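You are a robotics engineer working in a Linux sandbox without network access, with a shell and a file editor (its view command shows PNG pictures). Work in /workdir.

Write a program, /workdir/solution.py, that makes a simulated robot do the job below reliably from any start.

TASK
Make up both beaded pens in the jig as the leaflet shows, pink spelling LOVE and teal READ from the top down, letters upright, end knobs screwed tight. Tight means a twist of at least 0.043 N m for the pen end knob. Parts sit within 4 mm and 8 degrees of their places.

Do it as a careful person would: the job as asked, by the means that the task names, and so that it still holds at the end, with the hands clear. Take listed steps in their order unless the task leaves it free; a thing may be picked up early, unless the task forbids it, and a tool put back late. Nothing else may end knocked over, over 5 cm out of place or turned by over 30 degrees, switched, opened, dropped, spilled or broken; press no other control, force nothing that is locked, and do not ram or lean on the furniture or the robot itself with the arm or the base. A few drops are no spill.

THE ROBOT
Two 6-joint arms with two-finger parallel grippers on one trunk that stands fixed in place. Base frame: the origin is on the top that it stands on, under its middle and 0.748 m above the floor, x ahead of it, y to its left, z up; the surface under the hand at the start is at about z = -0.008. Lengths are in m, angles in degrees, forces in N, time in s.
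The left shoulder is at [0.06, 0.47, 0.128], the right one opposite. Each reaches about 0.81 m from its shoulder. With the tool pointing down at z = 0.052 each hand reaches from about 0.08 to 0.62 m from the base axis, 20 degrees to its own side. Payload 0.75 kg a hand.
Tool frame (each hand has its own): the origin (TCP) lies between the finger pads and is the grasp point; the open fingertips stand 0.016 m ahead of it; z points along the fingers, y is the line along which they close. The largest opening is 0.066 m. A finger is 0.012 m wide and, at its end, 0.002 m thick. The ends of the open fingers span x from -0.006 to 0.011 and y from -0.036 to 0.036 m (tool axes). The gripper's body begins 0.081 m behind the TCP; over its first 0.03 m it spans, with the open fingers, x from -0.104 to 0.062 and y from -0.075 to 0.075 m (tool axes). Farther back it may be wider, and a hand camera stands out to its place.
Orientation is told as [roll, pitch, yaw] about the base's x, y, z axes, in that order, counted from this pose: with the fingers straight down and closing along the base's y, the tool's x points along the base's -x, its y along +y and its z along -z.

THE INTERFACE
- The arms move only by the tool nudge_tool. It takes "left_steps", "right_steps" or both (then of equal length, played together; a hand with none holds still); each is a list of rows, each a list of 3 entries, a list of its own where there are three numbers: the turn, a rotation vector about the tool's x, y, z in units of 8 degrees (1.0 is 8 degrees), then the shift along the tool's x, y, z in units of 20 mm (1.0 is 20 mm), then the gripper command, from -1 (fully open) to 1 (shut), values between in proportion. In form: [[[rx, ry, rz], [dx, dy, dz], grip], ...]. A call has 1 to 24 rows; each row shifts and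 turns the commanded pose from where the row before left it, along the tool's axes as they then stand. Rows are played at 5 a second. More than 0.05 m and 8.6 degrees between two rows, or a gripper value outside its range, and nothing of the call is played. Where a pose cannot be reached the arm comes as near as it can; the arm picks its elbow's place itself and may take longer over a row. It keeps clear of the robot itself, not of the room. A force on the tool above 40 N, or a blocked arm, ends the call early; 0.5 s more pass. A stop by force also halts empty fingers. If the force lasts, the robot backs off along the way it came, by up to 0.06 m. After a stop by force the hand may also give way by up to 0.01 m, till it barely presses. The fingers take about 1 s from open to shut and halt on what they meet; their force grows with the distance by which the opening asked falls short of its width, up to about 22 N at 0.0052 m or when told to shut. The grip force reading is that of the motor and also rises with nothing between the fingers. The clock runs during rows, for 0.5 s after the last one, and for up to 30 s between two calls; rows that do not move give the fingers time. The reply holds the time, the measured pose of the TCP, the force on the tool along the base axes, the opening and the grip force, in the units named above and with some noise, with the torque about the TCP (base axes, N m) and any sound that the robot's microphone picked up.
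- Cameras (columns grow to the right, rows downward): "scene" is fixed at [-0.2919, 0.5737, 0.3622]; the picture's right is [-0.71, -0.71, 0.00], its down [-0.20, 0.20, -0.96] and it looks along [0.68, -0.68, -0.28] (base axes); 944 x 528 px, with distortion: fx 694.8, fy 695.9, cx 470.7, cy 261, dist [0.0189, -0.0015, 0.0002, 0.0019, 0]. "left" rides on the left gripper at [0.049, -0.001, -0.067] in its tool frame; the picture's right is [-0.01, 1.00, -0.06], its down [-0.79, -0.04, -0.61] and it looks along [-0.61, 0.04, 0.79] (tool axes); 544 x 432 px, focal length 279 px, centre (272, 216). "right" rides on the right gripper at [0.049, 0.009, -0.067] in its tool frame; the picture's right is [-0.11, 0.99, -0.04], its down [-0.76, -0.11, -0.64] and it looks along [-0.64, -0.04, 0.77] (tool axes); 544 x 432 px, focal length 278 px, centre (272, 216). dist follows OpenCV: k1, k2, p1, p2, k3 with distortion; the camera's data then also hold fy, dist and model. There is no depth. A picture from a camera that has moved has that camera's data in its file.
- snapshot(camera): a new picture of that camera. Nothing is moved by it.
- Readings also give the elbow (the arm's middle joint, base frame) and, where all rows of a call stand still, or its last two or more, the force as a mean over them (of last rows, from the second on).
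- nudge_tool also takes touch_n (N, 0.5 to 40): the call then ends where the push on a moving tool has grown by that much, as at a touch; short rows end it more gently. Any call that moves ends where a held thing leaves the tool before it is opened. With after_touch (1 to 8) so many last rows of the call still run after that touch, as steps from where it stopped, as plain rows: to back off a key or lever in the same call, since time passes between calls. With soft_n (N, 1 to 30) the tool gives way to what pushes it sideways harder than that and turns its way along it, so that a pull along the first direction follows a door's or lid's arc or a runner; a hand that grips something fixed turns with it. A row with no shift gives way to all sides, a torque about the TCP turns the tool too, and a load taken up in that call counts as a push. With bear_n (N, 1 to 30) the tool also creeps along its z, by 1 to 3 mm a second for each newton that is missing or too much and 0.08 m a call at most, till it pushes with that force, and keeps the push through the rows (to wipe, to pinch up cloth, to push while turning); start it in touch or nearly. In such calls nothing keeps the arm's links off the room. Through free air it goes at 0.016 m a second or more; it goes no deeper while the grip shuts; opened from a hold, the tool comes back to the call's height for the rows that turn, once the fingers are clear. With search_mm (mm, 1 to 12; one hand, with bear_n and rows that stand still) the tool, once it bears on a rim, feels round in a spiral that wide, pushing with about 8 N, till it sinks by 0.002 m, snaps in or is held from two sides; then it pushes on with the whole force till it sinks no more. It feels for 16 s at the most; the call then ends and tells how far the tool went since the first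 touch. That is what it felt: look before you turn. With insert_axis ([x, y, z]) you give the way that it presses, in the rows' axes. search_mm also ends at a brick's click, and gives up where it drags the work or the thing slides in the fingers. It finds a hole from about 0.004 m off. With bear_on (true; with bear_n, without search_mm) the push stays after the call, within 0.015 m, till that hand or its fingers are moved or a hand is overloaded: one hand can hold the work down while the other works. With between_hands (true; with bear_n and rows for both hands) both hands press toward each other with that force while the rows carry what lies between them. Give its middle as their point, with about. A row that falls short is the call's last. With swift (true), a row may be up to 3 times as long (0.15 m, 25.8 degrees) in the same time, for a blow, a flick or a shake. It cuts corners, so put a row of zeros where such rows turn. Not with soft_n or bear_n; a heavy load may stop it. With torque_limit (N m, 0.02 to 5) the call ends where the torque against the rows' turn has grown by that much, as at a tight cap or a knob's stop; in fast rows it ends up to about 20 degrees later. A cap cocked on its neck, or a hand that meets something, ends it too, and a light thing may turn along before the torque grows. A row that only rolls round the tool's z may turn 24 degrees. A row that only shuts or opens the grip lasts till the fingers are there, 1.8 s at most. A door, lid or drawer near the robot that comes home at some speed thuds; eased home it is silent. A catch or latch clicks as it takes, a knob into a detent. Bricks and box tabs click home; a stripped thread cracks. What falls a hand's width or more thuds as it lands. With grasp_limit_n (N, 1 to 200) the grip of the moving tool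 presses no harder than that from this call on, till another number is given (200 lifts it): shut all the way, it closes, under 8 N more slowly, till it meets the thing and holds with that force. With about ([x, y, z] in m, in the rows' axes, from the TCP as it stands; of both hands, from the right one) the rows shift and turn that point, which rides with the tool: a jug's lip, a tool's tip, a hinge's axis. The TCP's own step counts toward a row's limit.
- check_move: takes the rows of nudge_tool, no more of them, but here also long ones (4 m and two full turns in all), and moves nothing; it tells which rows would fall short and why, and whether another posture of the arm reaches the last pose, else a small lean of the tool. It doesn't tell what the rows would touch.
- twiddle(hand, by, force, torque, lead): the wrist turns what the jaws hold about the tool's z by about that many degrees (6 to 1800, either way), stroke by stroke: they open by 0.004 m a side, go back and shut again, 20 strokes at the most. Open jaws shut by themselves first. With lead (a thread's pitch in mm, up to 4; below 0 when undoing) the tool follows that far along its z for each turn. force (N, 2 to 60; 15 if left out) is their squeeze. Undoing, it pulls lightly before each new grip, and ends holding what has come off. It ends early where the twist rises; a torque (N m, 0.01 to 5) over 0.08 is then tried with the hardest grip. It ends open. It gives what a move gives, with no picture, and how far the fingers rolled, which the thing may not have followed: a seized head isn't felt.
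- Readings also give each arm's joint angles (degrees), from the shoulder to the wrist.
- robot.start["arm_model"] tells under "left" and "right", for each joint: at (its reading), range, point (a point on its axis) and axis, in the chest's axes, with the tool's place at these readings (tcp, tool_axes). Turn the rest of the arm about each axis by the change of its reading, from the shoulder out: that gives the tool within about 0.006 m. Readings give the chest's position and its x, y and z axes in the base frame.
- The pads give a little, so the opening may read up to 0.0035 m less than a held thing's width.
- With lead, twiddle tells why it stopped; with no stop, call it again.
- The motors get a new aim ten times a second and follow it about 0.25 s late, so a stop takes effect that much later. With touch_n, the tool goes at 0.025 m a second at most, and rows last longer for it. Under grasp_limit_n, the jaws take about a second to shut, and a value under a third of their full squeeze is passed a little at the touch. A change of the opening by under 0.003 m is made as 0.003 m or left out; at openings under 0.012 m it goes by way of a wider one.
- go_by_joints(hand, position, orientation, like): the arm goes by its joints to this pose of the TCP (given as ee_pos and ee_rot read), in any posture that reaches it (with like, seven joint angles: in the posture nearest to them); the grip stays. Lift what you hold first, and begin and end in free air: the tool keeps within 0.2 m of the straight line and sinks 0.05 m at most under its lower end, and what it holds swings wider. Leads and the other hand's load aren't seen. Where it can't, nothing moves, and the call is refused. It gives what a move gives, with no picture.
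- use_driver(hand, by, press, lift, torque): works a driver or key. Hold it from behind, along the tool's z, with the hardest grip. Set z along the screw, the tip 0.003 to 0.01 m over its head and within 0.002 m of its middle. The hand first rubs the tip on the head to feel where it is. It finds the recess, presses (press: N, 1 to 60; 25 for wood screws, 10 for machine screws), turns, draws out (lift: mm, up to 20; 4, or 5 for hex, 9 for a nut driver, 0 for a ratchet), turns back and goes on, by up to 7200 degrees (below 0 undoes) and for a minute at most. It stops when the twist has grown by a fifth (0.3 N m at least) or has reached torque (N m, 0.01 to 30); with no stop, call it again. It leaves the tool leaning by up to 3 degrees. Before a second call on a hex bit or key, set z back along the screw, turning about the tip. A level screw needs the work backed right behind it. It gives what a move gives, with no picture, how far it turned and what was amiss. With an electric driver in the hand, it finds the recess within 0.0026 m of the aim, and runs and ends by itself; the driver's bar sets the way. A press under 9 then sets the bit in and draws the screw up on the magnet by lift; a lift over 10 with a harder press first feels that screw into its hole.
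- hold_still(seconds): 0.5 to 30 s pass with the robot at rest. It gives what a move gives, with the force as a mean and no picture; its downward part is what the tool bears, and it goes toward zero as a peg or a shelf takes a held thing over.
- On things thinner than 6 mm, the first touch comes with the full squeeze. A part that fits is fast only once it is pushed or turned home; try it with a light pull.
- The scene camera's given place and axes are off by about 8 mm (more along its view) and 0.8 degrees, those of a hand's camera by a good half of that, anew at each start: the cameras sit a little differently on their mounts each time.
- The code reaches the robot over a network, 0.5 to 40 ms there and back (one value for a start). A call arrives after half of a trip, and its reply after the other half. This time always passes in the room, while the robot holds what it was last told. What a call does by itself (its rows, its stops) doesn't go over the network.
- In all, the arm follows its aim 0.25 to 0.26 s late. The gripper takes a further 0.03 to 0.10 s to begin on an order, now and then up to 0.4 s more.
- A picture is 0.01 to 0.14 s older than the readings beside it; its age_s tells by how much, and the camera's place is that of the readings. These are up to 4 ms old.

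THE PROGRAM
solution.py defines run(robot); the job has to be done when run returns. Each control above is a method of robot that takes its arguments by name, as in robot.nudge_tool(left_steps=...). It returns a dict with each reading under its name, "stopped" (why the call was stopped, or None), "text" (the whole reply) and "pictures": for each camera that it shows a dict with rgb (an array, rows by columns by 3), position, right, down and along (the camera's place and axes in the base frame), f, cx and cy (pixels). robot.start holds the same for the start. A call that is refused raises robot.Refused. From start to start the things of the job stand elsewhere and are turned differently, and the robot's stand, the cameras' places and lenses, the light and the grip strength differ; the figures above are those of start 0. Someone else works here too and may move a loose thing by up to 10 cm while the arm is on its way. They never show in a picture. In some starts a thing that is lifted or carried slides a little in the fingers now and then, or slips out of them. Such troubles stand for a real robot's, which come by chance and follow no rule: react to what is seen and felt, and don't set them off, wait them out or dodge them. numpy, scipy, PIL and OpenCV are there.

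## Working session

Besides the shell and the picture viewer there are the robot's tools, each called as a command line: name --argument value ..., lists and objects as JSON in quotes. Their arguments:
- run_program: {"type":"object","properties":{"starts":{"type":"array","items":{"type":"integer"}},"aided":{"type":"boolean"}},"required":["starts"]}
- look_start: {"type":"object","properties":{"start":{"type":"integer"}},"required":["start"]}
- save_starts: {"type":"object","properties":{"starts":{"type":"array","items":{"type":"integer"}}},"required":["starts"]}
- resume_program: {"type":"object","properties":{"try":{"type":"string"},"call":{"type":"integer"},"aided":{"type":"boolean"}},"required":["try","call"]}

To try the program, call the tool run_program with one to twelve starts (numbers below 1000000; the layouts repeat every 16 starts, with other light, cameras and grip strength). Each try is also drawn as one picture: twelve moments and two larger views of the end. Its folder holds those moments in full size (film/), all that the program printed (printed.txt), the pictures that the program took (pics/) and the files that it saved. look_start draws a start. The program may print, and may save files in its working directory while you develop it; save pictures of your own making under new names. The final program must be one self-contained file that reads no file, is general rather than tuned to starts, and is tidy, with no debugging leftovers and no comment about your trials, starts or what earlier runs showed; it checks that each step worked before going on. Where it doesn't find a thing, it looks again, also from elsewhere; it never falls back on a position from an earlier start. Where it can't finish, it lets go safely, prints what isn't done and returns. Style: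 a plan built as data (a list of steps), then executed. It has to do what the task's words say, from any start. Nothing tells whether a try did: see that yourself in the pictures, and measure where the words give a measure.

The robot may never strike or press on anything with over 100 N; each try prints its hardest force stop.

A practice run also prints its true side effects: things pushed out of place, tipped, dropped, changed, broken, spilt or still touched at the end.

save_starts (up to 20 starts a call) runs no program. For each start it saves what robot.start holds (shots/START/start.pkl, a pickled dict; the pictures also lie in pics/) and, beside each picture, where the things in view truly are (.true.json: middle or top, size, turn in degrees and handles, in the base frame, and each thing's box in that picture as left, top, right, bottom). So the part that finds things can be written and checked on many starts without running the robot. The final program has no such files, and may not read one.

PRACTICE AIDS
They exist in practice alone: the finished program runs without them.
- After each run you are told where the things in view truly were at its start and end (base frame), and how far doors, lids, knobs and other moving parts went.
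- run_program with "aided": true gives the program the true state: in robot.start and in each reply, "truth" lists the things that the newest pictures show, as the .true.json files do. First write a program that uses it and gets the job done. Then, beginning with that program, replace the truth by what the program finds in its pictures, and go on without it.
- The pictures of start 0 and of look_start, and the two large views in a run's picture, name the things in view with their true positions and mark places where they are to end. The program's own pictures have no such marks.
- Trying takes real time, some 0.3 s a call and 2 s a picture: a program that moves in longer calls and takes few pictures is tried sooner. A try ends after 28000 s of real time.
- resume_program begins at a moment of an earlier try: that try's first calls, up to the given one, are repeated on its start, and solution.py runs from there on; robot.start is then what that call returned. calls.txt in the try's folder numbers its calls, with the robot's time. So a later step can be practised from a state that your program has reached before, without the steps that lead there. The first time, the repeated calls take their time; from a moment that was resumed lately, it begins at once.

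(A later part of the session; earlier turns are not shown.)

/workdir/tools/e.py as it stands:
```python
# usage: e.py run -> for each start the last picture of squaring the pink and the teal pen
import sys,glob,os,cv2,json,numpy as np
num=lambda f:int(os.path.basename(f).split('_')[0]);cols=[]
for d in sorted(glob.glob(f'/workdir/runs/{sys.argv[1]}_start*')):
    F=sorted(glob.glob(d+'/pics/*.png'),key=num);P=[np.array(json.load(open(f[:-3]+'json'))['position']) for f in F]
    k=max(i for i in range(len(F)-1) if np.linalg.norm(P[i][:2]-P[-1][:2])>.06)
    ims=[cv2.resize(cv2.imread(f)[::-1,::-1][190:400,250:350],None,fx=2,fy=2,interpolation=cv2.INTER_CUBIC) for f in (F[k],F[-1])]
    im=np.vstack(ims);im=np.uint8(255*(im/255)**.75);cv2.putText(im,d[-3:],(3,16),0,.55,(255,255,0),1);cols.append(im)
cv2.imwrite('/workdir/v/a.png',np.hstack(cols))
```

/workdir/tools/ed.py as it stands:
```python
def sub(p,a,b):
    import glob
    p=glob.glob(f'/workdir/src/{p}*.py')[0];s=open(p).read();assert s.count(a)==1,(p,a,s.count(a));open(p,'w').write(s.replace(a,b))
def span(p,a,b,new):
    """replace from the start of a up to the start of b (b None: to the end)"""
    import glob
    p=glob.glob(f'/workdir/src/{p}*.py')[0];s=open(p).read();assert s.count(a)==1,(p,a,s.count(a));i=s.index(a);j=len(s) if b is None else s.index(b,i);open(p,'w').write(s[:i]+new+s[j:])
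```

View /workdir/v/a.png

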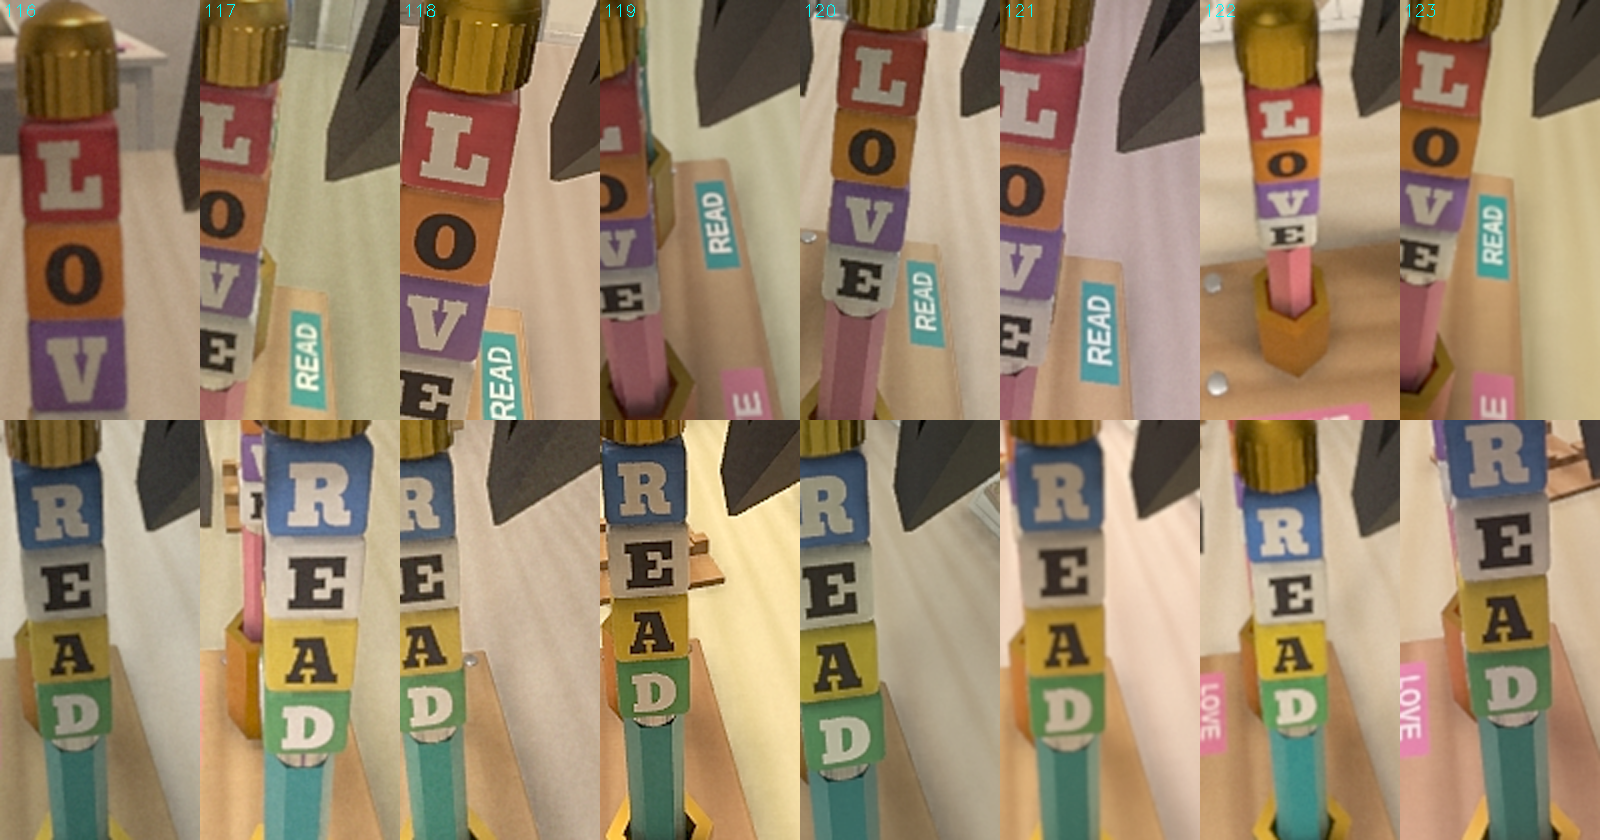

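run_program --starts '[124,125,126,127,128,129,130,131]' --aided false

```text
start 124: the program ran to its end; ended at 2203 s after 1656 calls; force stops 0; side effects: none; picture: runs/041_start124/film.png
truly, at the start (base frame, m): pink pen barrel middle [0.227, 0.277, 0.017], turned 49.0 degrees; white letter bead middle [0.203, 0.047, 0.007], turned 150.0 degrees; purple letter bead middle [0.118, -0.073, 0.007], turned -110.0 degrees; orange letter bead middle [0.429, -0.182, 0.007], turned 172.0 degrees; red letter bead middle [0.412, -0.03, 0.007], turned -86.0 degrees; teal pen barrel middle [0.273, 0.282, 0.017], turned 112.0 degrees; green letter bead middle [0.482, -0.053, 0.007], turned 102.0 degrees; yellow letter bead middle [0.227, -0.159, 0.007], turned -133.0 degrees; white letter bead middle [0.343, 0.158, 0.007], turned 97.0 degrees; blue letter bead middle [0.252, 0.101, 0.007], turned -148.0 degrees; pen end knob middle [0.2, 0.142, 0.007], turned 168.0 degrees; pen end knob middle [0.358, 0.263, 0.007], turned 29.0 degrees; pen rest middle [0.251, 0.297, 0.007], turned -84.0 degrees; flower type block middle [0.304, 0.439, 0.011], turned -52.0 degrees; leaflet middle [0.615, 0.035, 0.126], turned -83.0 degrees; letter b type block middle [0.326, 0.511, 0.011], turned -46.0 degrees
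truly, at the end (base frame, m): pink pen barrel middle [0.355, 0.079, 0.086], turned 34.0 degrees; white letter bead middle [0.355, 0.079, 0.103], turned 95.0 degrees; purple letter bead middle [0.355, 0.08, 0.118], turned -175.0 degrees; orange letter bead middle [0.356, 0.08, 0.132], turned -87.0 degrees; red letter bead middle [0.356, 0.08, 0.146], turned 3.0 degrees; teal pen barrel middle [0.363, -0.002, 0.086], turned -25.0 degrees; green letter bead middle [0.364, -0.002, 0.103], turned -173.0 degrees; pen end knob middle [0.356, 0.081, 0.162], turned -169.0 degrees; pen end knob middle [0.366, -0.001, 0.162], turned 111.0 degrees; letter i type block middle [0.191, 0.478, 0.01], turned -75.0 degrees; letter s type block middle [0.253, 0.564, 0.012], turned -29.0 degrees; letter l type block middle [0.198, 0.563, 0.011], turned -125.0 degrees; letter b type block middle [0.326, 0.511, 0.011], turned -46.0 degrees; flower type block middle [0.304, 0.439, 0.011], turned -52.0 degrees; letter x type block middle [0.177, 0.619, 0.011], turned -31.0 degrees; letter i type block middle [0.261, 0.631, 0.01], turned -104.0 degrees

start 125: the program ran to its end; ended at 2570 s after 1912 calls; force stops 0; side effects: none; picture: runs/041_start125/film.png
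truly, at the start (base frame, m): pink pen barrel middle [0.201, 0.146, 0.012], turned 97.0 degrees; white letter bead middle [0.363, -0.142, 0.002], turned 60.0 degrees; purple letter bead middle [0.47, -0.171, 0.002], turned -62.0 degrees; orange letter bead middle [0.298, -0.247, 0.002], turned 147.0 degrees; red letter bead middle [0.418, -0.162, 0.002], turned -22.0 degrees; teal pen barrel middle [0.25, 0.153, 0.012], turned 97.0 degrees; green letter bead middle [0.432, -0.049, 0.002], turned -65.0 degrees; yellow letter bead middle [0.382, -0.207, 0.002], turned -74.0 degrees; white letter bead middle [0.178, 0.04, 0.002], turned 77.0 degrees; blue letter bead middle [0.112, -0.208, 0.002], turned 42.0 degrees; pen end knob middle [0.345, 0.15, 0.003], turned -44.0 degrees; pen end knob middle [0.369, 0.327, 0.003], turned -5.0 degrees; pen rest middle [0.22, 0.177, 0.002], turned -85.0 degrees; leaflet middle [0.614, -0.06, 0.127], turned -91.0 degrees; flower type block middle [0.279, 0.405, 0.006], turned -113.0 degrees; letter b type block middle [0.371, 0.426, 0.006], turned -79.0 degrees
truly, at the end (base frame, m): pink pen barrel middle [0.352, 0.021, 0.086], turned -91.0 degrees; purple letter bead middle [0.352, 0.02, 0.119], turned -4.0 degrees; orange letter bead middle [0.352, 0.02, 0.134], turned 86.0 degrees; red letter bead middle [0.353, 0.02, 0.149], turned -3.0 degrees; teal pen barrel middle [0.351, -0.062, 0.086], turned -31.0 degrees; green letter bead middle [0.351, -0.061, 0.104], turned -94.0 degrees; white letter bead middle [0.352, 0.021, 0.104], turned 176.0 degrees; pen end knob middle [0.352, -0.059, 0.166], turned 43.0 degrees; pen end knob middle [0.352, 0.021, 0.166], turned 83.0 degrees; letter l type block middle [0.243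, 0.517, 0.007], turned -117.0 degrees; letter i type block middle [0.229, 0.435, 0.005], turned -89.0 degrees; letter s type block middle [0.312, 0.512, 0.007], turned -84.0 degrees; letter x type block middle [0.244, 0.581, 0.006], turned -104.0 degrees; flower type block middle [0.279, 0.405, 0.006], turned -113.0 degrees; letter i type block middle [0.301, 0.577, 0.005], turned -136.0 degrees; heart type block middle [0.371, 0.545, 0.006], turned -61.0 degrees
thread the white E bead (pink pen): stopped in row 18 (right hand): the held thing left the tool; the commanded pose is now the measured one
thread the blue R bead (teal pen): stopped in row 6 (right hand): the held thing left the tool; the commanded pose is now the measured one

start 126: the program ran to its end; ended at 2493 s after 1733 calls; force stops 0; side effects: none; picture: runs/041_start126/film.png
truly, at the start (base frame, m): pink pen barrel middle [0.297, 0.114, 0.01], turned -89.0 degrees; white letter bead middle [0.406, 0.003, -0.001], turned -30.0 degrees; purple letter bead middle [0.444, -0.337, -0.001], turned -44.0 degrees; orange letter bead middle [0.356, -0.014, -0.001], turned 26.0 degrees; red letter bead middle [0.333, -0.443, -0.001], turned -135.0 degrees; teal pen barrel middle [0.34, 0.101, 0.01], turned -87.0 degrees; green letter bead middle [0.213, -0.025, -0.001], turned 38.0 degrees; yellow letter bead middle [0.33, -0.331, -0.001], turned 127.0 degrees; white letter bead middle [0.306, -0.166, -0.001], turned 88.0 degrees; blue letter bead middle [0.411, -0.044, -0.001], turned -74.0 degrees; pen end knob middle [0.45, -0.037, -0.001], turned 44.0 degrees; pen end knob middle [0.422, 0.252, -0.001], turned 148.0 degrees; pen rest middle [0.323, 0.119, 0.0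], turned -105.0 degrees; flower type block middle [0.254, 0.305, 0.003], turned -60.0 degrees; leaflet middle [0.608, -0.122, 0.134], turned -84.0 degrees; letter b type block middle [0.316, 0.351, 0.003], turned -68.0 degrees
truly, at the end (base frame, m): pink pen barrel middle [0.351, -0.064, 0.076], turned -27.0 degrees; white letter bead middle [0.351, -0.064, 0.093], turned -91.0 degrees; purple letter bead middle [0.351, -0.064, 0.107], turned -1.0 degrees; orange letter bead middle [0.351, -0.064, 0.121], turned 2.0 degrees; red letter bead middle [0.351, -0.065, 0.134], turned -87.0 degrees; teal pen barrel middle [0.358, -0.141, 0.076], turned -28.0 degrees; green letter bead middle [0.358, -0.141, 0.093], turned 93.0 degrees; yellow letter bead middle [0.358, -0.141, 0.107], turned -86.0 degrees; white letter bead middle [0.358, -0.141, 0.121], turned -177.0 degrees; blue letter bead middle [0.358, -0.141, 0.134], turned -177.0 degrees; pen end knob middle [0.357, -0.141, 0.15], turned -3.0 degrees; pen end knob middle [0.351, -0.064, 0.15], turned -49.0 degrees; heart type block middle [0.339, 0.433, 0.003], turned -98.0 degrees; letter r type block middle [0.382, 0.506, 0.003], turned -73.0 degrees; letter b type block middle [0.316, 0.351, 0.003], turned -68.0 degrees; letter e type block middle [0.398, 0.429, 0.003], turned -131.0 degrees
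seat the pink barrel (pink pen): it does not go into its socket
seat the teal barrel (teal pen): the teal barrel has turned too far in the fingers

start 127: the program ran to its end; ended at 2272 s after 1685 calls; force stops 0; side effects: none; picture: runs/041_start127/film.png
truly, at the start (base frame, m): pink pen barrel middle [0.221, 0.12, 0.018], turned -78.0 degrees; white letter bead middle [0.274, -0.041, 0.007], turned -161.0 degrees; purple letter bead middle [0.241, -0.181, 0.007], turned 100.0 degrees; orange letter bead middle [0.434, -0.305, 0.007], turned 73.0 degrees; red letter bead middle [0.364, -0.329, 0.007], turned 2.0 degrees; teal pen barrel middle [0.268, 0.12, 0.018], turned -78.0 degrees; green letter bead middle [0.156, -0.146, 0.007], turned -106.0 degrees; yellow letter bead middle [0.127, 0.073, 0.007], turned 168.0 degrees; white letter bead middle [0.467, -0.124, 0.007], turned 93.0 degrees; blue letter bead middle [0.321, -0.12, 0.007], turned 82.0 degrees; pen end knob middle [0.473, 0.204, 0.008], turned -73.0 degrees; pen end knob middle [0.404, 0.347, 0.008], turned -60.0 degrees; pen rest middle [0.245, 0.138, 0.007], turned -91.0 degrees; leaflet middle [0.606, -0.008, 0.131], turned -91.0 degrees
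truly, at the end (base frame, m): pink pen barrel middle [0.352, 0.026, 0.096], turned 31.0 degrees; white letter bead middle [0.351, 0.025, 0.115], turned 90.0 degrees; purple letter bead middle [0.352, 0.024, 0.131], turned 90.0 degrees; orange letter bead middle [0.352, 0.024, 0.147], turned 179.0 degrees; red letter bead middle [0.352, 0.023, 0.163], turned 89.0 degrees; pen end knob middle [0.353, -0.062, 0.181], turned -95.0 degrees; pen end knob middle [0.352, 0.023, 0.181], turned -178.0 degrees; letter l type block middle [0.225, 0.514, 0.011], turned -98.0 degrees; letter i type block middle [0.228, 0.447, 0.011], turned -86.0 degrees; letter s type block middle [0.298, 0.501, 0.01], turned -123.0 degrees; letter i type block middle [0.283, 0.567, 0.011], turned -39.0 degrees; flower type block middle [0.294, 0.404, 0.01], turned -108.0 degrees; letter b type block middle [0.343, 0.434, 0.011], turned -134.0 degrees; heart type block middle [0.328, 0.626, 0.01], turned -135.0 degrees; letter r type block middle [0.411, 0.581, 0.01], turned -59.0 degrees; letter e type block middle [0.428, 0.516, 0.01], turned -123.0 degrees
seat the pink barrel (pink pen): it does not go into its socket
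start the gold knob (teal pen): the gold knob is no longer where it was

start 128: the program ran to its end; ended at 2234 s after 1685 calls; force stops 0; side effects: none; picture: runs/041_start128/film.png
truly, at the start (base frame, m): pink pen barrel middle [0.219, 0.216, 0.009], turned 60.0 degrees; white letter bead middle [0.416, -0.089, -0.001], turned 51.0 degrees; purple letter bead middle [0.395, 0.001, -0.001], turned -97.0 degrees; orange letter bead middle [0.423, -0.21, -0.001], turned -150.0 degrees; red letter bead middle [0.253, 0.038, -0.001], turned 59.0 degrees; teal pen barrel middle [0.264, 0.192, 0.009], turned 60.0 degrees; green letter bead middle [0.319, -0.296, -0.001], turned -31.0 degrees; yellow letter bead middle [0.438, -0.115, -0.001], turned -24.0 degrees; white letter bead middle [0.353, -0.2, -0.001], turned 82.0 degrees; blue letter bead middle [0.264, -0.013, -0.001], turned 2.0 degrees; pen end knob middle [0.407, 0.035, 0.0], turned -68.0 degrees; pen end knob middle [0.398, 0.183, 0.0], turned -37.0 degrees; leaflet middle [0.589, 0.005, 0.122], turned -93.0 degrees; pen rest middle [0.251, 0.221, -0.001], turned -119.0 degrees; flower type block middle [0.286, 0.389, 0.003], turned -103.0 degrees; letter b type block middle [0.359, 0.414, 0.004], turned -97.0 degrees
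truly, at the end (base frame, m): pink pen barrel middle [0.349, 0.001, 0.08], turned -93.0 degrees; white letter bead middle [0.351, -0.08, 0.126], turned -176.0 degrees; purple letter bead middle [0.348, 0.001, 0.112], turned -90.0 degrees; orange letter bead middle [0.348, 0.001, 0.126], turned 3.0 degrees; red letter bead middle [0.349, 0.001, 0.141], turned 90.0 degrees; teal pen barrel middle [0.351, -0.08, 0.08], turned -25.0 degrees; green letter bead middle [0.351, -0.08, 0.097], turned 97.0 degrees; yellow letter bead middle [0.351, -0.08, 0.112], turned -176.0 degrees; white letter bead middle [0.348, 0.001, 0.097], turned 91.0 degrees; blue letter bead middle [0.351, -0.08, 0.141], turned 89.0 degrees; pen end knob middle [0.35, -0.08, 0.157], turned -122.0 degrees; pen end knob middle [0.348, 0.001, 0.157], turned -161.0 degrees; letter l type block middle [0.213, 0.482, 0.003], turned -83.0 degrees; letter x type block middle [0.21, 0.539, 0.003], turned -41.0 degrees; letter s type block middle [0.281, 0.471, 0.004], turned -63.0 degrees; letter i type block middle [0.282, 0.561, 0.004], turned -100.0 degrees

start 129: the program ran to its end; ended at 1957 s after 1479 calls; force stops 0; side effects: none; picture: runs/041_start129/film.png
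truly, at the start (base frame, m): pink pen barrel middle [0.288, -0.1, 0.015], turned -68.0 degrees; white letter bead middle [0.243, -0.509, 0.005], turned 44.0 degrees; purple letter bead middle [0.298, -0.205, 0.005], turned 1.0 degrees; orange letter bead middle [0.276, -0.361, 0.005], turned -5.0 degrees; red letter bead middle [0.281, -0.405, 0.005], turned -97.0 degrees; teal pen barrel middle [0.336, -0.082, 0.015], turned -68.0 degrees; green letter bead middle [0.372, -0.232, 0.005], turned 122.0 degrees; yellow letter bead middle [0.234, -0.446, 0.005], turned 175.0 degrees; white letter bead middle [0.459, -0.326, 0.005], turned -61.0 degrees; blue letter bead middle [0.208, -0.325, 0.005], turned -102.0 degrees; pen end knob middle [0.44, -0.464, 0.006], turned -42.0 degrees; pen end knob middle [0.428, -0.193, 0.006], turned 107.0 degrees; leaflet middle [0.563, 0.397, 0.126], turned -86.0 degrees; side stick middle [0.31, 0.586, 0.007], turned 4.0 degrees; type chase middle [0.251, 0.41, 0.006], turned -142.0 degrees; spacing bar middle [0.264, 0.584, 0.005], turned -85.0 degrees
truly, at the end (base frame, m): pink pen barrel middle [0.341, -0.305, 0.092], turned -30.0 degrees; white letter bead middle [0.341, -0.305, 0.11], turned -178.0 degrees; purple letter bead middle [0.341, -0.306, 0.126], turned 0.0 degrees; orange letter bead middle [0.341, -0.305, 0.141], turned 2.0 degrees; red letter bead middle [0.341, -0.306, 0.157], turned -179.0 degrees; teal pen barrel middle [0.346, -0.391, 0.092], turned 91.0 degrees; green letter bead middle [0.346, -0.391, 0.11], turned -180.0 degrees; yellow letter bead middle [0.347, -0.392, 0.126], turned -89.0 degrees; white letter bead middle [0.346, -0.391, 0.141], turned -88.0 degrees; blue letter bead middle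 [0.346, -0.391, 0.157], turned 92.0 degrees; pen end knob middle [0.346, -0.391, 0.174], turned 175.0 degrees; pen end knob middle [0.341, -0.305, 0.174], turned -37.0 degrees; spacing bar middle [0.218, 0.581, 0.005], turned -88.0 degrees; spacing bar middle [0.264, 0.584, 0.005], turned -85.0 degrees; spacing bar middle [0.172, 0.578, 0.005], turned -84.0 degrees; type chase middle [0.251, 0.41, 0.006], turned -142.0 degrees
thread the white E bead (pink pen): the white E bead is no longer where it was

start 130: the program ran to its end; ended at 2102 s after 1630 calls; force stops 0; side effects: none; picture: runs/041_start130/film.png
truly, at the start (base frame, m): pink pen barrel middle [0.239, 0.155, 0.016], turned -71.0 degrees; white letter bead middle [0.233, -0.02, 0.005], turned -25.0 degrees; purple letter bead middle [0.355, 0.077, 0.005], turned -45.0 degrees; orange letter bead middle [0.309, -0.203, 0.005], turned -48.0 degrees; red letter bead middle [0.225, 0.035, 0.005], turned 146.0 degrees; teal pen barrel middle [0.288, 0.167, 0.016], turned -71.0 degrees; green letter bead middle [0.178, -0.296, 0.005], turned -179.0 degrees; yellow letter bead middle [0.47, -0.057, 0.005], turned 92.0 degrees; white letter bead middle [0.221, -0.255, 0.005], turned 143.0 degrees; blue letter bead middle [0.448, -0.306, 0.005], turned 155.0 degrees; pen end knob middle [0.453, 0.069, 0.006], turned -109.0 degrees; pen end knob middle [0.461, 0.177, 0.006], turned -59.0 degrees; pen rest middle [0.259, 0.178, 0.005], turned -76.0 degrees; leaflet middle [0.608, -0.024, 0.12], turned -91.0 degrees; letter b type block middle [0.388, 0.371, 0.008], turned -141.0 degrees
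truly, at the end (base frame, m): pink pen barrel middle [0.361, -0.039, 0.092], turned -89.0 degrees; white letter bead middle [0.361, -0.04, 0.11], turned -5.0 degrees; purple letter bead middle [0.361, -0.04, 0.125], turned -5.0 degrees; orange letter bead middle [0.361, -0.039, 0.141], turned 175.0 degrees; red letter bead middle [0.361, -0.039, 0.156], turned 175.0 degrees; blue letter bead middle [0.356, -0.126, 0.156], turned -96.0 degrees; pen end knob middle [0.361, -0.039, 0.174], turned -159.0 degrees; pen end knob middle [0.356, -0.126, 0.174], turned 179.0 degrees; type chase middle [0.348, 0.686, 0.005], turned -131.0 degrees; letter r type block middle [0.475, 0.513, 0.008], turned -44.0 degrees; pen rest middle [0.259, 0.178, 0.005], turned -76.0 degrees

start 131: the program ran to its end; ended at 2303 s after 1734 calls; force stops 0; side effects: none; picture: runs/041_start131/film.png
truly, at the start (base frame, m): pink pen barrel middle [0.251, 0.244, 0.012], turned 82.0 degrees; white letter bead middle [0.322, -0.133, 0.001], turned -158.0 degrees; purple letter bead middle [0.361, 0.133, 0.001], turned -132.0 degrees; orange letter bead middle [0.422, -0.179, 0.001], turned 169.0 degrees; red letter bead middle [0.446, -0.059, 0.001], turned 126.0 degrees; teal pen barrel middle [0.296, 0.222, 0.012], turned 67.0 degrees; green letter bead middle [0.37, -0.159, 0.001], turned 126.0 degrees; yellow letter bead middle [0.522, -0.216, 0.001], turned 26.0 degrees; white letter bead middle [0.4, -0.079, 0.001], turned 18.0 degrees; blue letter bead middle [0.305, 0.123, 0.001], turned -104.0 degrees; pen end knob middle [0.407, 0.107, 0.002], turned -91.0 degrees; pen end knob middle [0.068, 0.193, 0.002], turned -32.0 degrees; pen rest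 middle [0.284, 0.253, 0.001], turned -110.0 degrees; leaflet middle [0.594, 0.099, 0.126], turned -84.0 degrees; flower type block middle [0.256, 0.438, 0.005], turned -100.0 degrees; letter b type block middle [0.312, 0.47, 0.005], turned -101.0 degrees
truly, at the end (base frame, m): pink pen barrel middle [0.339, 0.05, 0.085], turned -24.0 degrees; white letter bead middle [0.339, 0.05, 0.103], turned 95.0 degrees; purple letter bead middle [0.34, 0.05, 0.118], turned -176.0 degrees; orange letter bead middle [0.34, 0.05, 0.133], turned -86.0 degrees; red letter bead middle [0.339, 0.049, 0.148], turned 94.0 degrees; teal pen barrel middle [0.346, -0.034, 0.085], turned -24.0 degrees; green letter bead middle [0.345, -0.034, 0.103], turned -87.0 degrees; yellow letter bead middle [0.344, -0.033, 0.118], turned 96.0 degrees; white letter bead middle [0.344, -0.034, 0.133], turned 4.0 degrees; blue letter bead middle [0.343, -0.033, 0.148], turned -85.0 degrees; pen end knob middle [0.339, 0.05, 0.164], turned 45.0 degrees; pen end knob middle [0.343, -0.034, 0.164], turned -138.0 degrees; letter s type block middle [0.245, 0.52, 0.006], turned -41.0 degrees; letter l type block middle [0.177, 0.511, 0.006], turned -95.0 degrees; letter i type block middle [0.187, 0.446, 0.006], turned -94.0 degrees; letter i type block middle [0.224, 0.576, 0.006], turned -37.0 degrees
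```

```bash
cd /workdir && cat > tools/ln.py <<'E'
# lean (knob minus barrel middle, mm) over the end of a run
import sys,pickle,numpy as np,re,glob
for D in [d for a in sys.argv[1:] for d in sorted(glob.glob('/workdir/runs/'+a.replace('_','_start')))]:
    log=pickle.load(open(D+'/log.pkl','rb'))
    S={int(m[1]):m[2][:2]+m[3][0] for m in re.finditer(r'#(\d+) STEP \d+ (\w+) .*\((\w+) pen',open(D+'/dbg.txt').read())}
    for pen in ('pink','teal'):
        out=[];last=np.array([9,9]);i0=[k for k,v in S.items() if v=='sqp'][0]
        for i in range(i0-30,len(log)):
            if i in S: out.append('|'+S[i])
            T=log[i][2].get('truth',[]);B=[u for u in T if pen+' pen' in u['name']]
            K=[t for t in T if B and 'knob' in t['name'] and np.linalg.norm(np.subtract(B[0]['centre'],t['centre'])[:2])<.02]
            if K and log[i][0]=='snapshot':
                y=1000*np.subtract(K[0]['centre'],B[0]['centre'])[:2];tl=B[0]['tilt']
                if np.linalg.norm(y-last)>.9: out.append(f'{y[0]:.1f},{y[1]:.1f}');last=y
        print(D[-3:],pen[0],*out[:3],'..' if len(out)>9 else '',*out[3:][-6:],f'END {y[0]:.1f},{y[1]:.1f} {tl}')
E
python tools/ln.py '039_*' '037_*'
```

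```text
107 p 0.0,0.0 |sqp 0.0,1.0 .. 0.0,0.0 0.0,1.0 -1.0,1.0 0.0,1.0 |sqt -1.0,0.0 END -1.0,0.0 0
107 t 0.0,0.0 |sqp |sqt .. -1.0,0.0 0.0,0.0 -1.0,0.0 0.0,0.0 -1.0,0.0 0.0,1.0 END 0.0,1.0 1
108 p 0.0,0.0 |sqp 0.0,-1.0  0.0,-2.0 0.0,-1.0 |sqt END 0.0,-1.0 1
108 t 0.0,-1.0 |sqp 0.0,0.0 .. -1.0,0.0 1.0,0.0 0.0,0.0 1.0,0.0 0.0,1.0 0.0,0.0 END 0.0,0.0 0
109 p |sqp 0.0,0.0 1.0,0.0 .. 0.0,-1.0 0.0,0.0 3.0,-1.0 1.0,0.0 |sqt 2.0,-1.0 END 2.0,-1.0 1
109 t |sqp 0.0,0.0 |sqt .. 0.0,0.0 3.0,-1.0 0.0,0.0 1.0,0.0 0.0,0.0 1.0,0.0 END 1.0,0.0 1
110 p |sqp 0.0,0.0 0.0,1.0 .. 0.0,0.0 -1.0,0.0 0.0,-1.0 0.0,0.0 0.0,-1.0 |sqt END 0.0,-1.0 0
110 t |sqp 0.0,0.0 |sqt .. 0.0,0.0 -1.0,0.0 0.0,0.0 -1.0,0.0 0.0,0.0 -1.0,0.0 END -1.0,0.0 0
111 p |sqp 0.0,0.0 1.0,0.0 .. -1.0,0.0 0.0,1.0 0.0,0.0 1.0,0.0 0.0,0.0 |sqt END 0.0,0.0 0
111 t |sqp 0.0,0.0 |sqt .. 0.0,0.0 1.0,0.0 0.0,0.0 1.0,1.0 0.0,0.0 1.0,0.0 END 1.0,0.0 0
112 p |sqp 0.0,1.0 3.0,0.0 .. 0.0,1.0 1.0,1.0 1.0,0.0 0.0,-1.0 |sqt 2.0,-1.0 END 2.0,-1.0 2
112 t |sqp 0.0,0.0 |sqt .. 0.0,0.0 2.0,0.0 -1.0,0.0 1.0,0.0 0.0,0.0 2.0,0.0 END 2.0,0.0 1
113 p |sqp -1.0,0.0 0.0,0.0  -1.0,0.0 0.0,0.0 |sqt 1.0,-1.0 END 1.0,-1.0 0
113 t |sqp 0.0,1.0 |sqt .. 1.0,1.0 1.0,2.0 1.0,1.0 0.0,0.0 1.0,0.0 0.0,1.0 END 0.0,1.0 1
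115 p 0.0,0.0 |sqp 1.0,0.0  0.0,0.0 1.0,-1.0 0.0,0.0 |sqt END 0.0,0.0 0
115 t 1.0,0.0 |sqp |sqt .. 0.0,1.0 0.0,0.0 1.0,0.0 0.0,0.0 1.0,0.0 0.0,0.0 END 0.0,0.0 0
t35 p 0.0,0.0 |sqp -1.0,-1.0 .. 0.0,0.0 1.0,0.0 0.0,0.0 1.0,0.0 0.0,0.0 |sqt END 0.0,0.0 0
t35 t 0.0,0.0 |sqp |sqt  0.0,1.0 0.0,0.0 0.0,1.0 3.0,0.0 END 3.0,0.0 2
t37 p |sqp 0.0,1.0 0.0,0.0  1.0,0.0 0.0,0.0 1.0,0.0 0.0,0.0 |sqt END 0.0,0.0 0
t37 t |sqp 0.0,0.0 |sqt .. 0.0,0.0 1.0,0.0 0.0,0.0 1.0,0.0 0.0,0.0 1.0,0.0 END 1.0,0.0 0
t39 p 0.0,0.0 |sqp -1.0,0.0  0.0,0.0 |sqt 1.0,0.0 END 1.0,0.0 1
t39 t 1.0,0.0 |sqp 0.0,0.0 .. 1.0,0.0 0.0,0.0 1.0,0.0 0.0,0.0 1.0,0.0 1.0,1.0 END 1.0,1.0 0
t40 p 0.0,0.0 |sqp 2.0,0.0 .. 1.0,1.0 1.0,0.0 0.0,1.0 1.0,0.0 |sqt 1.0,1.0 END 1.0,1.0 0
t40 t 0.0,0.0 |sqp |sqt .. 1.0,0.0 0.0,0.0 -1.0,-1.0 0.0,0.0 -1.0,0.0 0.0,0.0 END 0.0,0.0 0
t44 p 0.0,0.0 |sqp 1.0,0.0 .. 0.0,-2.0 0.0,-1.0 0.0,-2.0 -1.0,-2.0 0.0,-2.0 |sqt END 0.0,-2.0 1
t44 t 0.0,0.0 |sqp |sqt .. 1.0,0.0 0.0,-1.0 0.0,0.0 1.0,0.0 0.0,0.0 2.0,0.0 END 2.0,0.0 2
t45 p |sqp 0.0,0.0 1.0,0.0 .. 0.0,-1.0 0.0,0.0 0.0,-1.0 1.0,0.0 0.0,0.0 |sqt END 0.0,0.0 0
t45 t |sqp 0.0,-1.0 |sqt .. 0.0,0.0 -3.0,0.0 -1.0,0.0 -2.0,0.0 0.0,0.0 -3.0,0.0 END -3.0,0.0 2
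t46 p |sqp 0.0,0.0 0.0,1.0  0.0,0.0 |sqt END 0.0,0.0 0
t46 t |sqp 0.0,0.0 |sqt .. -1.0,0.0 1.0,1.0 0.0,0.0 1.0,0.0 0.0,1.0 0.0,0.0 END 0.0,0.0 0
t48 p |sqp 0.0,0.0 -3.0,0.0  0.0,-1.0 -1.0,-1.0 0.0,-1.0 -1.0,-1.0 |sqt END -1.0,-1.0 1
t48 t |sqp 0.0,0.0 |sqt  1.0,0.0 0.0,0.0 1.0,0.0 0.0,0.0 0.0,1.0 0.0,-1.0 END 0.0,-1.0 0
```

```bash
cd /workdir && md5sum solution.py && ls && ls src tools exp && wc -l src/*.py && python tools/e.py 041
```

```text
c4adcbb3f4e3c2a87a030f5e1468a36d  solution.py
exp
old
pics
runs
shots
solution.py
src
start0
tools
v
exp:
e1.py
e10.py
e11.py
e12.py
e13.py
e14.py
e15.py
e2.py
e3.py
e4.py
e5.py
e6.py
e7.py
e8.py
e9.py

src:
10_geom.py
20_shapes.py
30_vision.py
35_parts.py
37_rod.py
40_arm.py
50_calib.py
60_bench.py
65_table.py
70_hands.py
80_job.py

tools:
a1.py
a2.py
build.py
c1.py
dbg.py
drawlay.py
e.py
ed.py
ev.py
ev2.py
ev3.py
f1.py
fin.py
g.sh
hue.py
hue2.py
j.py
j1.py
j2.py
j3.py
kn.py
ky.py
kz.py
lay.py
layouts.pkl
lib.py
ln.py
m.py
mkcrops.py
mklay.py
p.py
recal.py
s.py
t1.py
t10.py
t11.py
t12.py
t13.py
t14.py
t15.py
t16.py
t17.py
t18.py
t19.py
t2.py
t20.py
t21.py
t22.py
t23.py
t24.py
t25.py
t26.py
t27.py
t3.py
t30.py
t31.py
t32.py
t33.py
t34.py
t4.py
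t5.py
t6.py
t7.py
t8.py
t9.py
tq.py
tr.py
   153 src/10_geom.py
   151 src/20_shapes.py
   202 src/30_vision.py
   264 src/35_parts.py
    41 src/37_rod.py
   189 src/40_arm.py
   109 src/50_calib.py
   206 src/60_bench.py
   204 src/65_table.py
   318 src/70_hands.py
   359 src/80_job.py
  2196 total
```

```bash
cd /workdir && cat src/80_job.py
```

```text
# ---------------------------------------------------------------- the steps of the job

@dataclass(frozen=True)
class Step:
    action: str
    kind: Kind = None
    pen: str = None
    height: float = None    # of the part's middle above the table when it is in place, nominal

    def __str__(self):
        what = {"survey": "table", "square": "beads"}.get(self.action, self.kind)
        return f"{self.action} the {what}" + (f" ({self.pen} pen)" if self.pen else "")


WORDS = {"pink": [("red", "L"), ("orange", "O"), ("purple", "V"), ("white", "E")],
         "teal": [("blue", "R"), ("white", "E"), ("yellow", "A"), ("green", "D")]}
STACK = PEN_SEAT + COLLAR_END
BARRELS = [Step("seat", Kind("barrel", pen), pen, PEN_SEAT) for pen in WORDS]
BEADS = [Step("thread", Kind("bead", *WORDS[pen][3 - row]), pen, STACK + (row + 0.5) * BEAD_EDGE)
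         for row in range(4) for pen in WORDS]
KNOBS = [Step("start", Kind("knob", "gold"), pen, STACK + 4 * BEAD_EDGE + KNOB_HEIGHT / 2)
         for pen in WORDS]
PARTS = BARRELS + BEADS + KNOBS
PLAN = ([Step("survey")]
        + [replace(step, action="free") for step in BEADS + KNOBS]
        + BARRELS + BEADS
        + [replace(step, action=action) for step in KNOBS for action in ("start", "tighten")]
        + [replace(step, action="square") for step in BARRELS])

TIGHT = 0.043          # N m
SUNK = 2.8 * MM        # a part that comes this far below a rod's end is surely on the rod
WIDE_GAP = 0.03        # the opening that passes beads however they are turned
SOCKET_PLAY = 6 * DEG  # how far tightening turns a pen clockwise in its socket
ATTEMPTS = 6


class Job:
    """Carries out the steps; each action raises Trouble unless its result has been checked."""

    def __init__(self, robot):
        self.bench = Bench(robot)
        self.table = Table(self.bench, [step.kind for step in PARTS])
        self.hands = Hands(self.bench, self.table)
        self.begun = set()

    def carry_out(self, step):
        fetches = step.action in ("seat", "thread", "start")
        action = self.fit if fetches else getattr(self, step.action)
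        for _ in range(ATTEMPTS):
            try:
                self.hands.recover()
                return action(step)
            except MISHAPS as trouble:
                print(f"{step}: {trouble}")
                DBG("TROUBLE", step, trouble)
        if step.action != "free":
            raise Trouble(f"could not {step}")

    def on_axis(self, pen, height):
        """The upright pose on a socket's axis, at a nominal height above the table."""
        return self.bench.jig @ shift([0, SOCKET_Y[pen], height])

    def ways_to_sit(self, step):
        return self.on_axis(step.pen, step.height) @ turn("z", DEG * np.arange(0, 90, 15))

    def target(self, step):
        turns, rise = {"barrel": (6, 0.06), "bead": (4, PEN_SEAT + ROD_END - step.height + 0.024),
                       "knob": (12, 0.025)}[step.kind.form]
        headings = np.arange(turns) * 2 * np.pi / turns
        goals = self.on_axis(step.pen, step.height) @ turn("z", headings)
        return Target(lambda in_hand: goals, rise, step.pen)

    def survey(self, step):
        self.table.survey(self.bench.calibrate())

    def free(self, step):
        """Moves a part out of a place where no hand would get at it well once the pens stand."""
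        def boxed_in(part, limit):
            tops, self.bench.tops = self.bench.tops, dict.fromkeys(SOCKET_Y, PEN_TOP)
            self.bench.open_places.append(part.place.copy())
            stuck = self.bench.jig_gap(part.place) < 0.13 and not self.hands.can_lift(part, limit)
            self.bench.tops = tops
            self.bench.open_places.pop()
            return stuck

        def handiness(part):
            return not boxed_in(part, EASY), not boxed_in(part, 7)

        if any(part.kind == step.kind and boxed_in(part, 7) for part in self.table.parts):
            part = self.table.find(step.kind, handiness)
            if boxed_in(part, EASY):
                self.hands.relay(part, self.target(step))

    def fit(self, step):
        """Fetches a step's part and brings it to its place, unless it already got there."""
        self.table.kinds = [later.kind for later in PARTS[PARTS.index(step):]]
        if step not in self.begun or not self.in_place(step):
            hold = self.hands.fetch(step.kind, self.target(step))
            self.begun.add(step)
            getattr(self, step.action)(hold, step)
            if not self.in_place(step):
                raise Trouble("it is not seen in its place")

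    def seat(self, hold, step):
        hands, bench = self.hands, self.bench
        bench.tops[step.pen] = SOCKET_TOP
        for _ in range(3):
            bench.go(hold.arm, hold.tool_for(hold.goal, 0.06))
            if not hands.watch(hold):
                break
        goal = hold.goal
        for rise in (0.05, 0.03):
            hold.arm.slide(hold.tool_for(goal, rise), 0.008)
            hands.watch(hold, hold.arm.settle(hold.tool_for(goal, rise), 1 * MM))
            if hold.goal is not goal:
                raise Trouble("it has turned in the fingers")
        hold.lodges = goal[2, 3] + 17 * MM
        hands.lower(hold, shift(5 * MM * EZ) @ goal, 5 * MM)
        if hold.pose[2, 3] > hold.lodges:
            raise Trouble("it does not go into its socket")
        hands.release(hold, 0.06)

    def sight_rod(self, hold, pen, length):
        """Finds the end of a standing pen's rod from three places, with a part in the hand."""
        arm, seated = hold.arm, self.on_axis(pen, PEN_SEAT)
        above = carry(seated, ROD_END * EZ) + 0.028 * EZ
        working = hold.tool_for(hold.goal, above[2] - hold.goal[2, 3])
        leaning = [hand_pose(above, arm.bearing(above) + aside * DEG, 40 * DEG)
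                   for aside in (0, -30, 30)]
        for pose in [working] * int(working[2, 0] < -0.2) + leaning:
            places = [pose @ shift(aside * EY) for aside in (-0.035, 0.035, 0)]
            if all(self.bench.can_be(arm, place, 1 * MM) for place in places):
                break
        else:
            raise Trouble(f"no place from which to see the {pen} rod")
        scenes = []
        self.bench.go(arm, places[0])
        for place in places:
            arm.slide(place)
            view = arm.look()
            self.hands.watch(hold, view)
            scenes.append((view, view.clear([carry(hold.pose, hold.part.kind.shape.corners)])))
        end, mark = find_rod_end(scenes, seated, length, MM * np.array([8, 8, 1.5]))
        DBG("  rod", (end - carry(seated, ROD_END * EZ)) / MM, mark)
        if mark < 0.3:
            raise Trouble(f"the end of the {pen} rod is not seen")
        return end

    def has_caught(self, hold, pen):
        """Tries a knob with a light pull; a pen that comes up with it is set back in its socket."""
        arm, resting = hold.arm, hold.pose
        hold.lodges = np.inf
        for _ in range(4):
            if (hold.pose - resting)[2, 3] < 10 * MM:
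                arm.slide(hold.tool_for(resting, 13 * MM), 0.004)
        view = arm.look()
        clear = view.clear([carry(hold.pose, KNOB.corners)])
        top = [bead for bead in BEADS if bead.pen == pen][-1]
        down, up = (match_part(view, top.kind, shift(rise * EZ) @ self.ways_to_sit(top), clear,
                               2 * MM, level=False)[0] for rise in (0, (hold.pose - resting)[2, 3]))
        DBG("  pull", (hold.pose - resting)[:3, 3] / MM, down, up)
        if down > up + 0.1:
            hold.lodges = -np.inf
            return False
        self.hands.lower(hold, shift(-1 * MM * EZ) @ resting, 3 * MM, 5)
        return True

    def put_on_rod(self, hold, step, depth):
        """Lowers a held part over the end of a rod, by so much or till it bears there."""
        hands, arm = self.hands, hold.arm
        foot = -step.kind.shape.corners[:, 2].min()
        bare_rod = PEN_SEAT + ROD_END - step.height + foot
        for _ in range(4):
            end = self.sight_rod(hold, step.pen, min(bare_rod - 4 * MM, 0.025))
            touching = shift(end + self.bench.size * foot * EZ - hold.goal[:3, 3]) @ hold.goal
            self.bench.go(arm, hold.tool_for(touching, 18 * MM))
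            hands.watch(hold)
            arm.slide(hold.tool_for(touching, 6 * MM), 0.008)
            for _ in range(3):
                view = arm.settle(hold.tool_for(touching, 2.5 * MM), 0.4 * MM, 1 * MM)
                if not hands.watch(hold, view):
                    break
            hold.lodges = touching[2, 3] - 1 * MM
            hands.lower(hold, shift(-depth * EZ) @ touching, 2 * MM, 5)
            hands.watch(hold)
            sunk = touching[2, 3] - hold.pose[2, 3]
            if sunk > SUNK or (step in KNOBS and self.has_caught(hold, step.pen)):
                return
            DBG("  MISSED", (touching - hold.pose)[2, 3] / MM)
            arm.slide(shift(0.02 * EZ) @ arm.pose, 0.008)
        raise Trouble("it does not go onto the rod")

    def thread(self, hold, step):
        self.put_on_rod(hold, step, 7 * MM)
        self.hands.lower(hold, shift(1 * MM * EZ) @ hold.goal, 6 * MM)
        self.hands.release(hold, hold.target.rise)

    def start(self, hold, step):
        self.put_on_rod(hold, step, 6 * MM)
        hold.arm.follow(self.stroke(hold.arm, hold.arm.pose, step)[1][:24], 0.008)
        self.hands.release(hold, 0.03)

    def views_of(self, step):
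        """Scenes of a step's place from different sides, taken as they are asked for."""
        bench, place, rays = self.bench, self.on_axis(step.pen, step.height)[:3, 3], []
        bench.tops[step.pen] = PEN_TOP
        sockets = [carry(self.on_axis(pen, 0), SOCKET_HULL) for pen in SOCKET_Y]
        arms = sorted(bench.arms, key=lambda arm: -abs(arm.q - REST_JOINTS).max())
        for arm, distance, lean, aside in itertools.product(
                arms, (0.16, 0.2, 0.25), (35, 45, 25), (0, -30, 30, -60, 60)):
            outlook = arm.aimed_at(place, distance, arm.bearing(place) + aside * DEG, lean * DEG)
            ray = outlook[:3, :3] @ GAZE
            line_of_sight = place - np.outer(np.arange(0.03, distance, 0.005), ray)
            if (len(rays) < 5 and all(angle_between(ray, other) > 20 * DEG for other in rays)
                    and bench.can_be(arm, outlook, 8 * MM, opening=0.05)
                    and bench.jig_gap(line_of_sight, step.pen).min() > 6 * MM):
                bench.go(arm, outlook, 0.05)
                view = arm.look()
                rays.append(ray)
                yield view, view.clear(sockets)

    def in_place(self, step):
        """Whether a step's part is seen on its pen or in its socket."""
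        poses = self.ways_to_sit(step)
        for view, clear in self.views_of(step):
            mark, seen = match_part(view, step.kind, poses, clear, 6 * MM, level=False)
            legible = step.kind.form != "bead" or reading([(view, clear)], step.kind, seen) > 0.74
            DBG("  check", mark, legible, (seen - poses[0])[:3, 3] / MM)
            if mark > 0.52 and legible:
                return True
        return False

    def stroke(self, arm, tool, step):
        """The postures before and after a tool pose of the longest clockwise turn about a pen."""
        axis = shift(self.on_axis(step.pen, 0)[:3, 3])
        halves = []
        for way in (1, -1):
            halves.append([arm.joints_for(tool)])
            for angle in way * DEG * np.arange(7, 360, 7):
                q = arm.joints_for(axis @ turn("z", angle) @ inv(axis) @ tool)
                if (joint_room(q) < 4 * DEG or q[2] < 45 * DEG
                        or abs(q - halves[-1][-1]).max() > 30 * DEG
                        or self.bench.room(arm, q, opening=GAP, astride=step.pen) < 8 * MM):
                    break
                halves[-1].append(q)
        return halves[0][::-1], halves[1][1:]

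    def wind(self, arm, path, squeeze=None):
        """Makes a stroke and comes back with open fingers; gives the twists felt on the way."""
        arm.settle(arm.pose_at(path[0]), 1 * MM, 1 * MM)
        if squeeze:
            arm.grip(0, grasp_limit_n=squeeze)
        twists = []
        for stretch in np.array_split(path[1:], len(path) // 2):
            with suppress(Slipped):
                arm.follow(stretch)
            twists.append(arm.twist)
        missing = arm.width < KNOB_RADIUS
        DBG("  wind", squeeze, np.mean(twists[1:]), *[round(100 * t) for t in twists], arm.force, (carry(arm.pose, TIPS) - carry(arm.pose_at(path[-1]), TIPS)) / MM)
        arm.grip(GAP)
        arm.follow(path[::-1])
        if missing:
            raise Trouble("it is not between the fingers")
        return twists[1:]

    def tighten(self, step):
        """Turns the knob till the fingers, whose squeeze is limited, slip on it at enough twist."""
        if step in self.begun:
            self.fit(replace(step, action="start"))
        self.begun.add(step)
        tips, ways = self.on_axis(step.pen, step.height - 1.5 * MM)[:3, 3], []
        for arm, lean in itertools.product(self.bench.arms, (0, 8, 15, 22, 29, 36)):
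            path = sum(self.stroke(arm, hand_pose(tips, arm.bearing(tips), lean * DEG), step), [])
            ways.append((len(path) - 0.2 * lean, arm, path))
        _, arm, path = max(ways, key=lambda way: way[0])
        DBG("  strokes", arm.hand, _, len(path))
        if len(path) < 6:
            raise Trouble("no hand can turn it")
        half = len(path) // 2
        self.bench.go(arm, arm.pose_at(path[half]) @ shift(-0.025 * EZ), GAP)
        arm.slide(arm.pose_at(path[half]), 0.008)
        arm.follow(path[half::-1])
        idle, twists = [], []
        while len(idle) < 20:
            idle += self.wind(arm, path)
        while len(twists) < 14 or np.mean(twists[-14:]) - np.mean(idle) < 1.25 * TIGHT:
            if len(twists) > 260:
                raise Trouble("it does not get tight")
            twists += self.wind(arm, path, 20 if len(twists) < 200 else 24)
        arm.follow(path[:half + 1])
        arm.slide(arm.pose @ shift(-0.025 * EZ), 0.01)

    def pinch(self, arm, tools):
        """Squares a threaded bead to the first tool pose; tells whether one pinch did that.

        A bead that jams on its corners is taken in the second pose and turned clockwise.
        """
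        for tool in (tools[0], *[tools[1]] * 4):
            arm.slide(tool, 0.008)
            arm.settle(tool, 0.7 * MM, 1 * MM)
            arm.grip(0, grasp_limit_n=200)
            jammed = arm.width > 1.05 * BEAD_EDGE * self.bench.size
            DBG("  pinch", arm.width / MM / self.bench.size, arm.force, yaws(self.bench, arm))
            if tool is tools[1]:
                with suppress(Slipped):
                    arm.slide(tools[0], 0.008)
            arm.grip(WIDE_GAP)
            if not jammed:
                return tool is tools[0]
        raise Trouble("a bead does not turn")

    def square(self, step):
        """Pinches a pen's beads from the bottom up till two rounds find them all square."""
        rows = [self.on_axis(step.pen, bead.height - 4 * MM)[:3, 3]
                for bead in BEADS if bead.pen == step.pen]
        ways = []
        for arm, lean, side in itertools.product(self.bench.arms, (35, 45, 25, 15), range(4)):
            heading = heading_of(self.bench.jig[:, 0]) + side * 90 * DEG - SOCKET_PLAY / 3
            tools = [[hand_pose(row, heading + swing * DEG, lean * DEG) for swing in (0, 25)]
                     for row in rows]
            away = tools[-1][0] @ shift(-0.04 * EZ)
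            strain = self.hands.strain(arm, sum(tools, [away]), None, WIDE_GAP, step.pen)
            ways.append((strain + 0.1 * abs(lean - 38), arm, tools, away))
        strain, arm, tools, away = min(ways, key=lambda way: way[0])
        DBG("  square", arm.hand, strain)
        if strain == np.inf:
            raise Trouble("no hand gets at them")
        self.bench.go(arm, away, WIDE_GAP)
        arm.slide(tools[-1][0], 0.008)
        rounds = []
        while rounds[-2:] != [True, True] and len(rounds) < 8:
            rounds.append(all([self.pinch(arm, pair) for pair in tools]))
        arm.slide(away, 0.008)
        DBG("  squared", yaws(self.bench, arm))
        if not rounds[-1]:
            raise Trouble("they do not stay square")

    def withdraw(self):
        """Lays down what is still held and takes both hands clear, as far as that can be done."""
        rests = [partial(self.bench.rest, arm) for arm in self.bench.arms]
        for move in [self.hands.recover, *rests]:
            try:
                move()
            except MISHAPS as trouble:
                print(f"While withdrawing: {trouble}.")


def run(robot):
    job, to_do = Job(robot), list(PLAN)
    try:
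        while to_do:
            DBG("STEP", len(PLAN) - len(to_do), to_do[0]); save_job(job, len(PLAN) - len(to_do))
            job.carry_out(to_do[0])
            to_do.pop(0)
    except Trouble as trouble:
        print(f"Giving up: {trouble}.")
    job.withdraw()
    for step in to_do:
        print(f"Not done: {step}")
```

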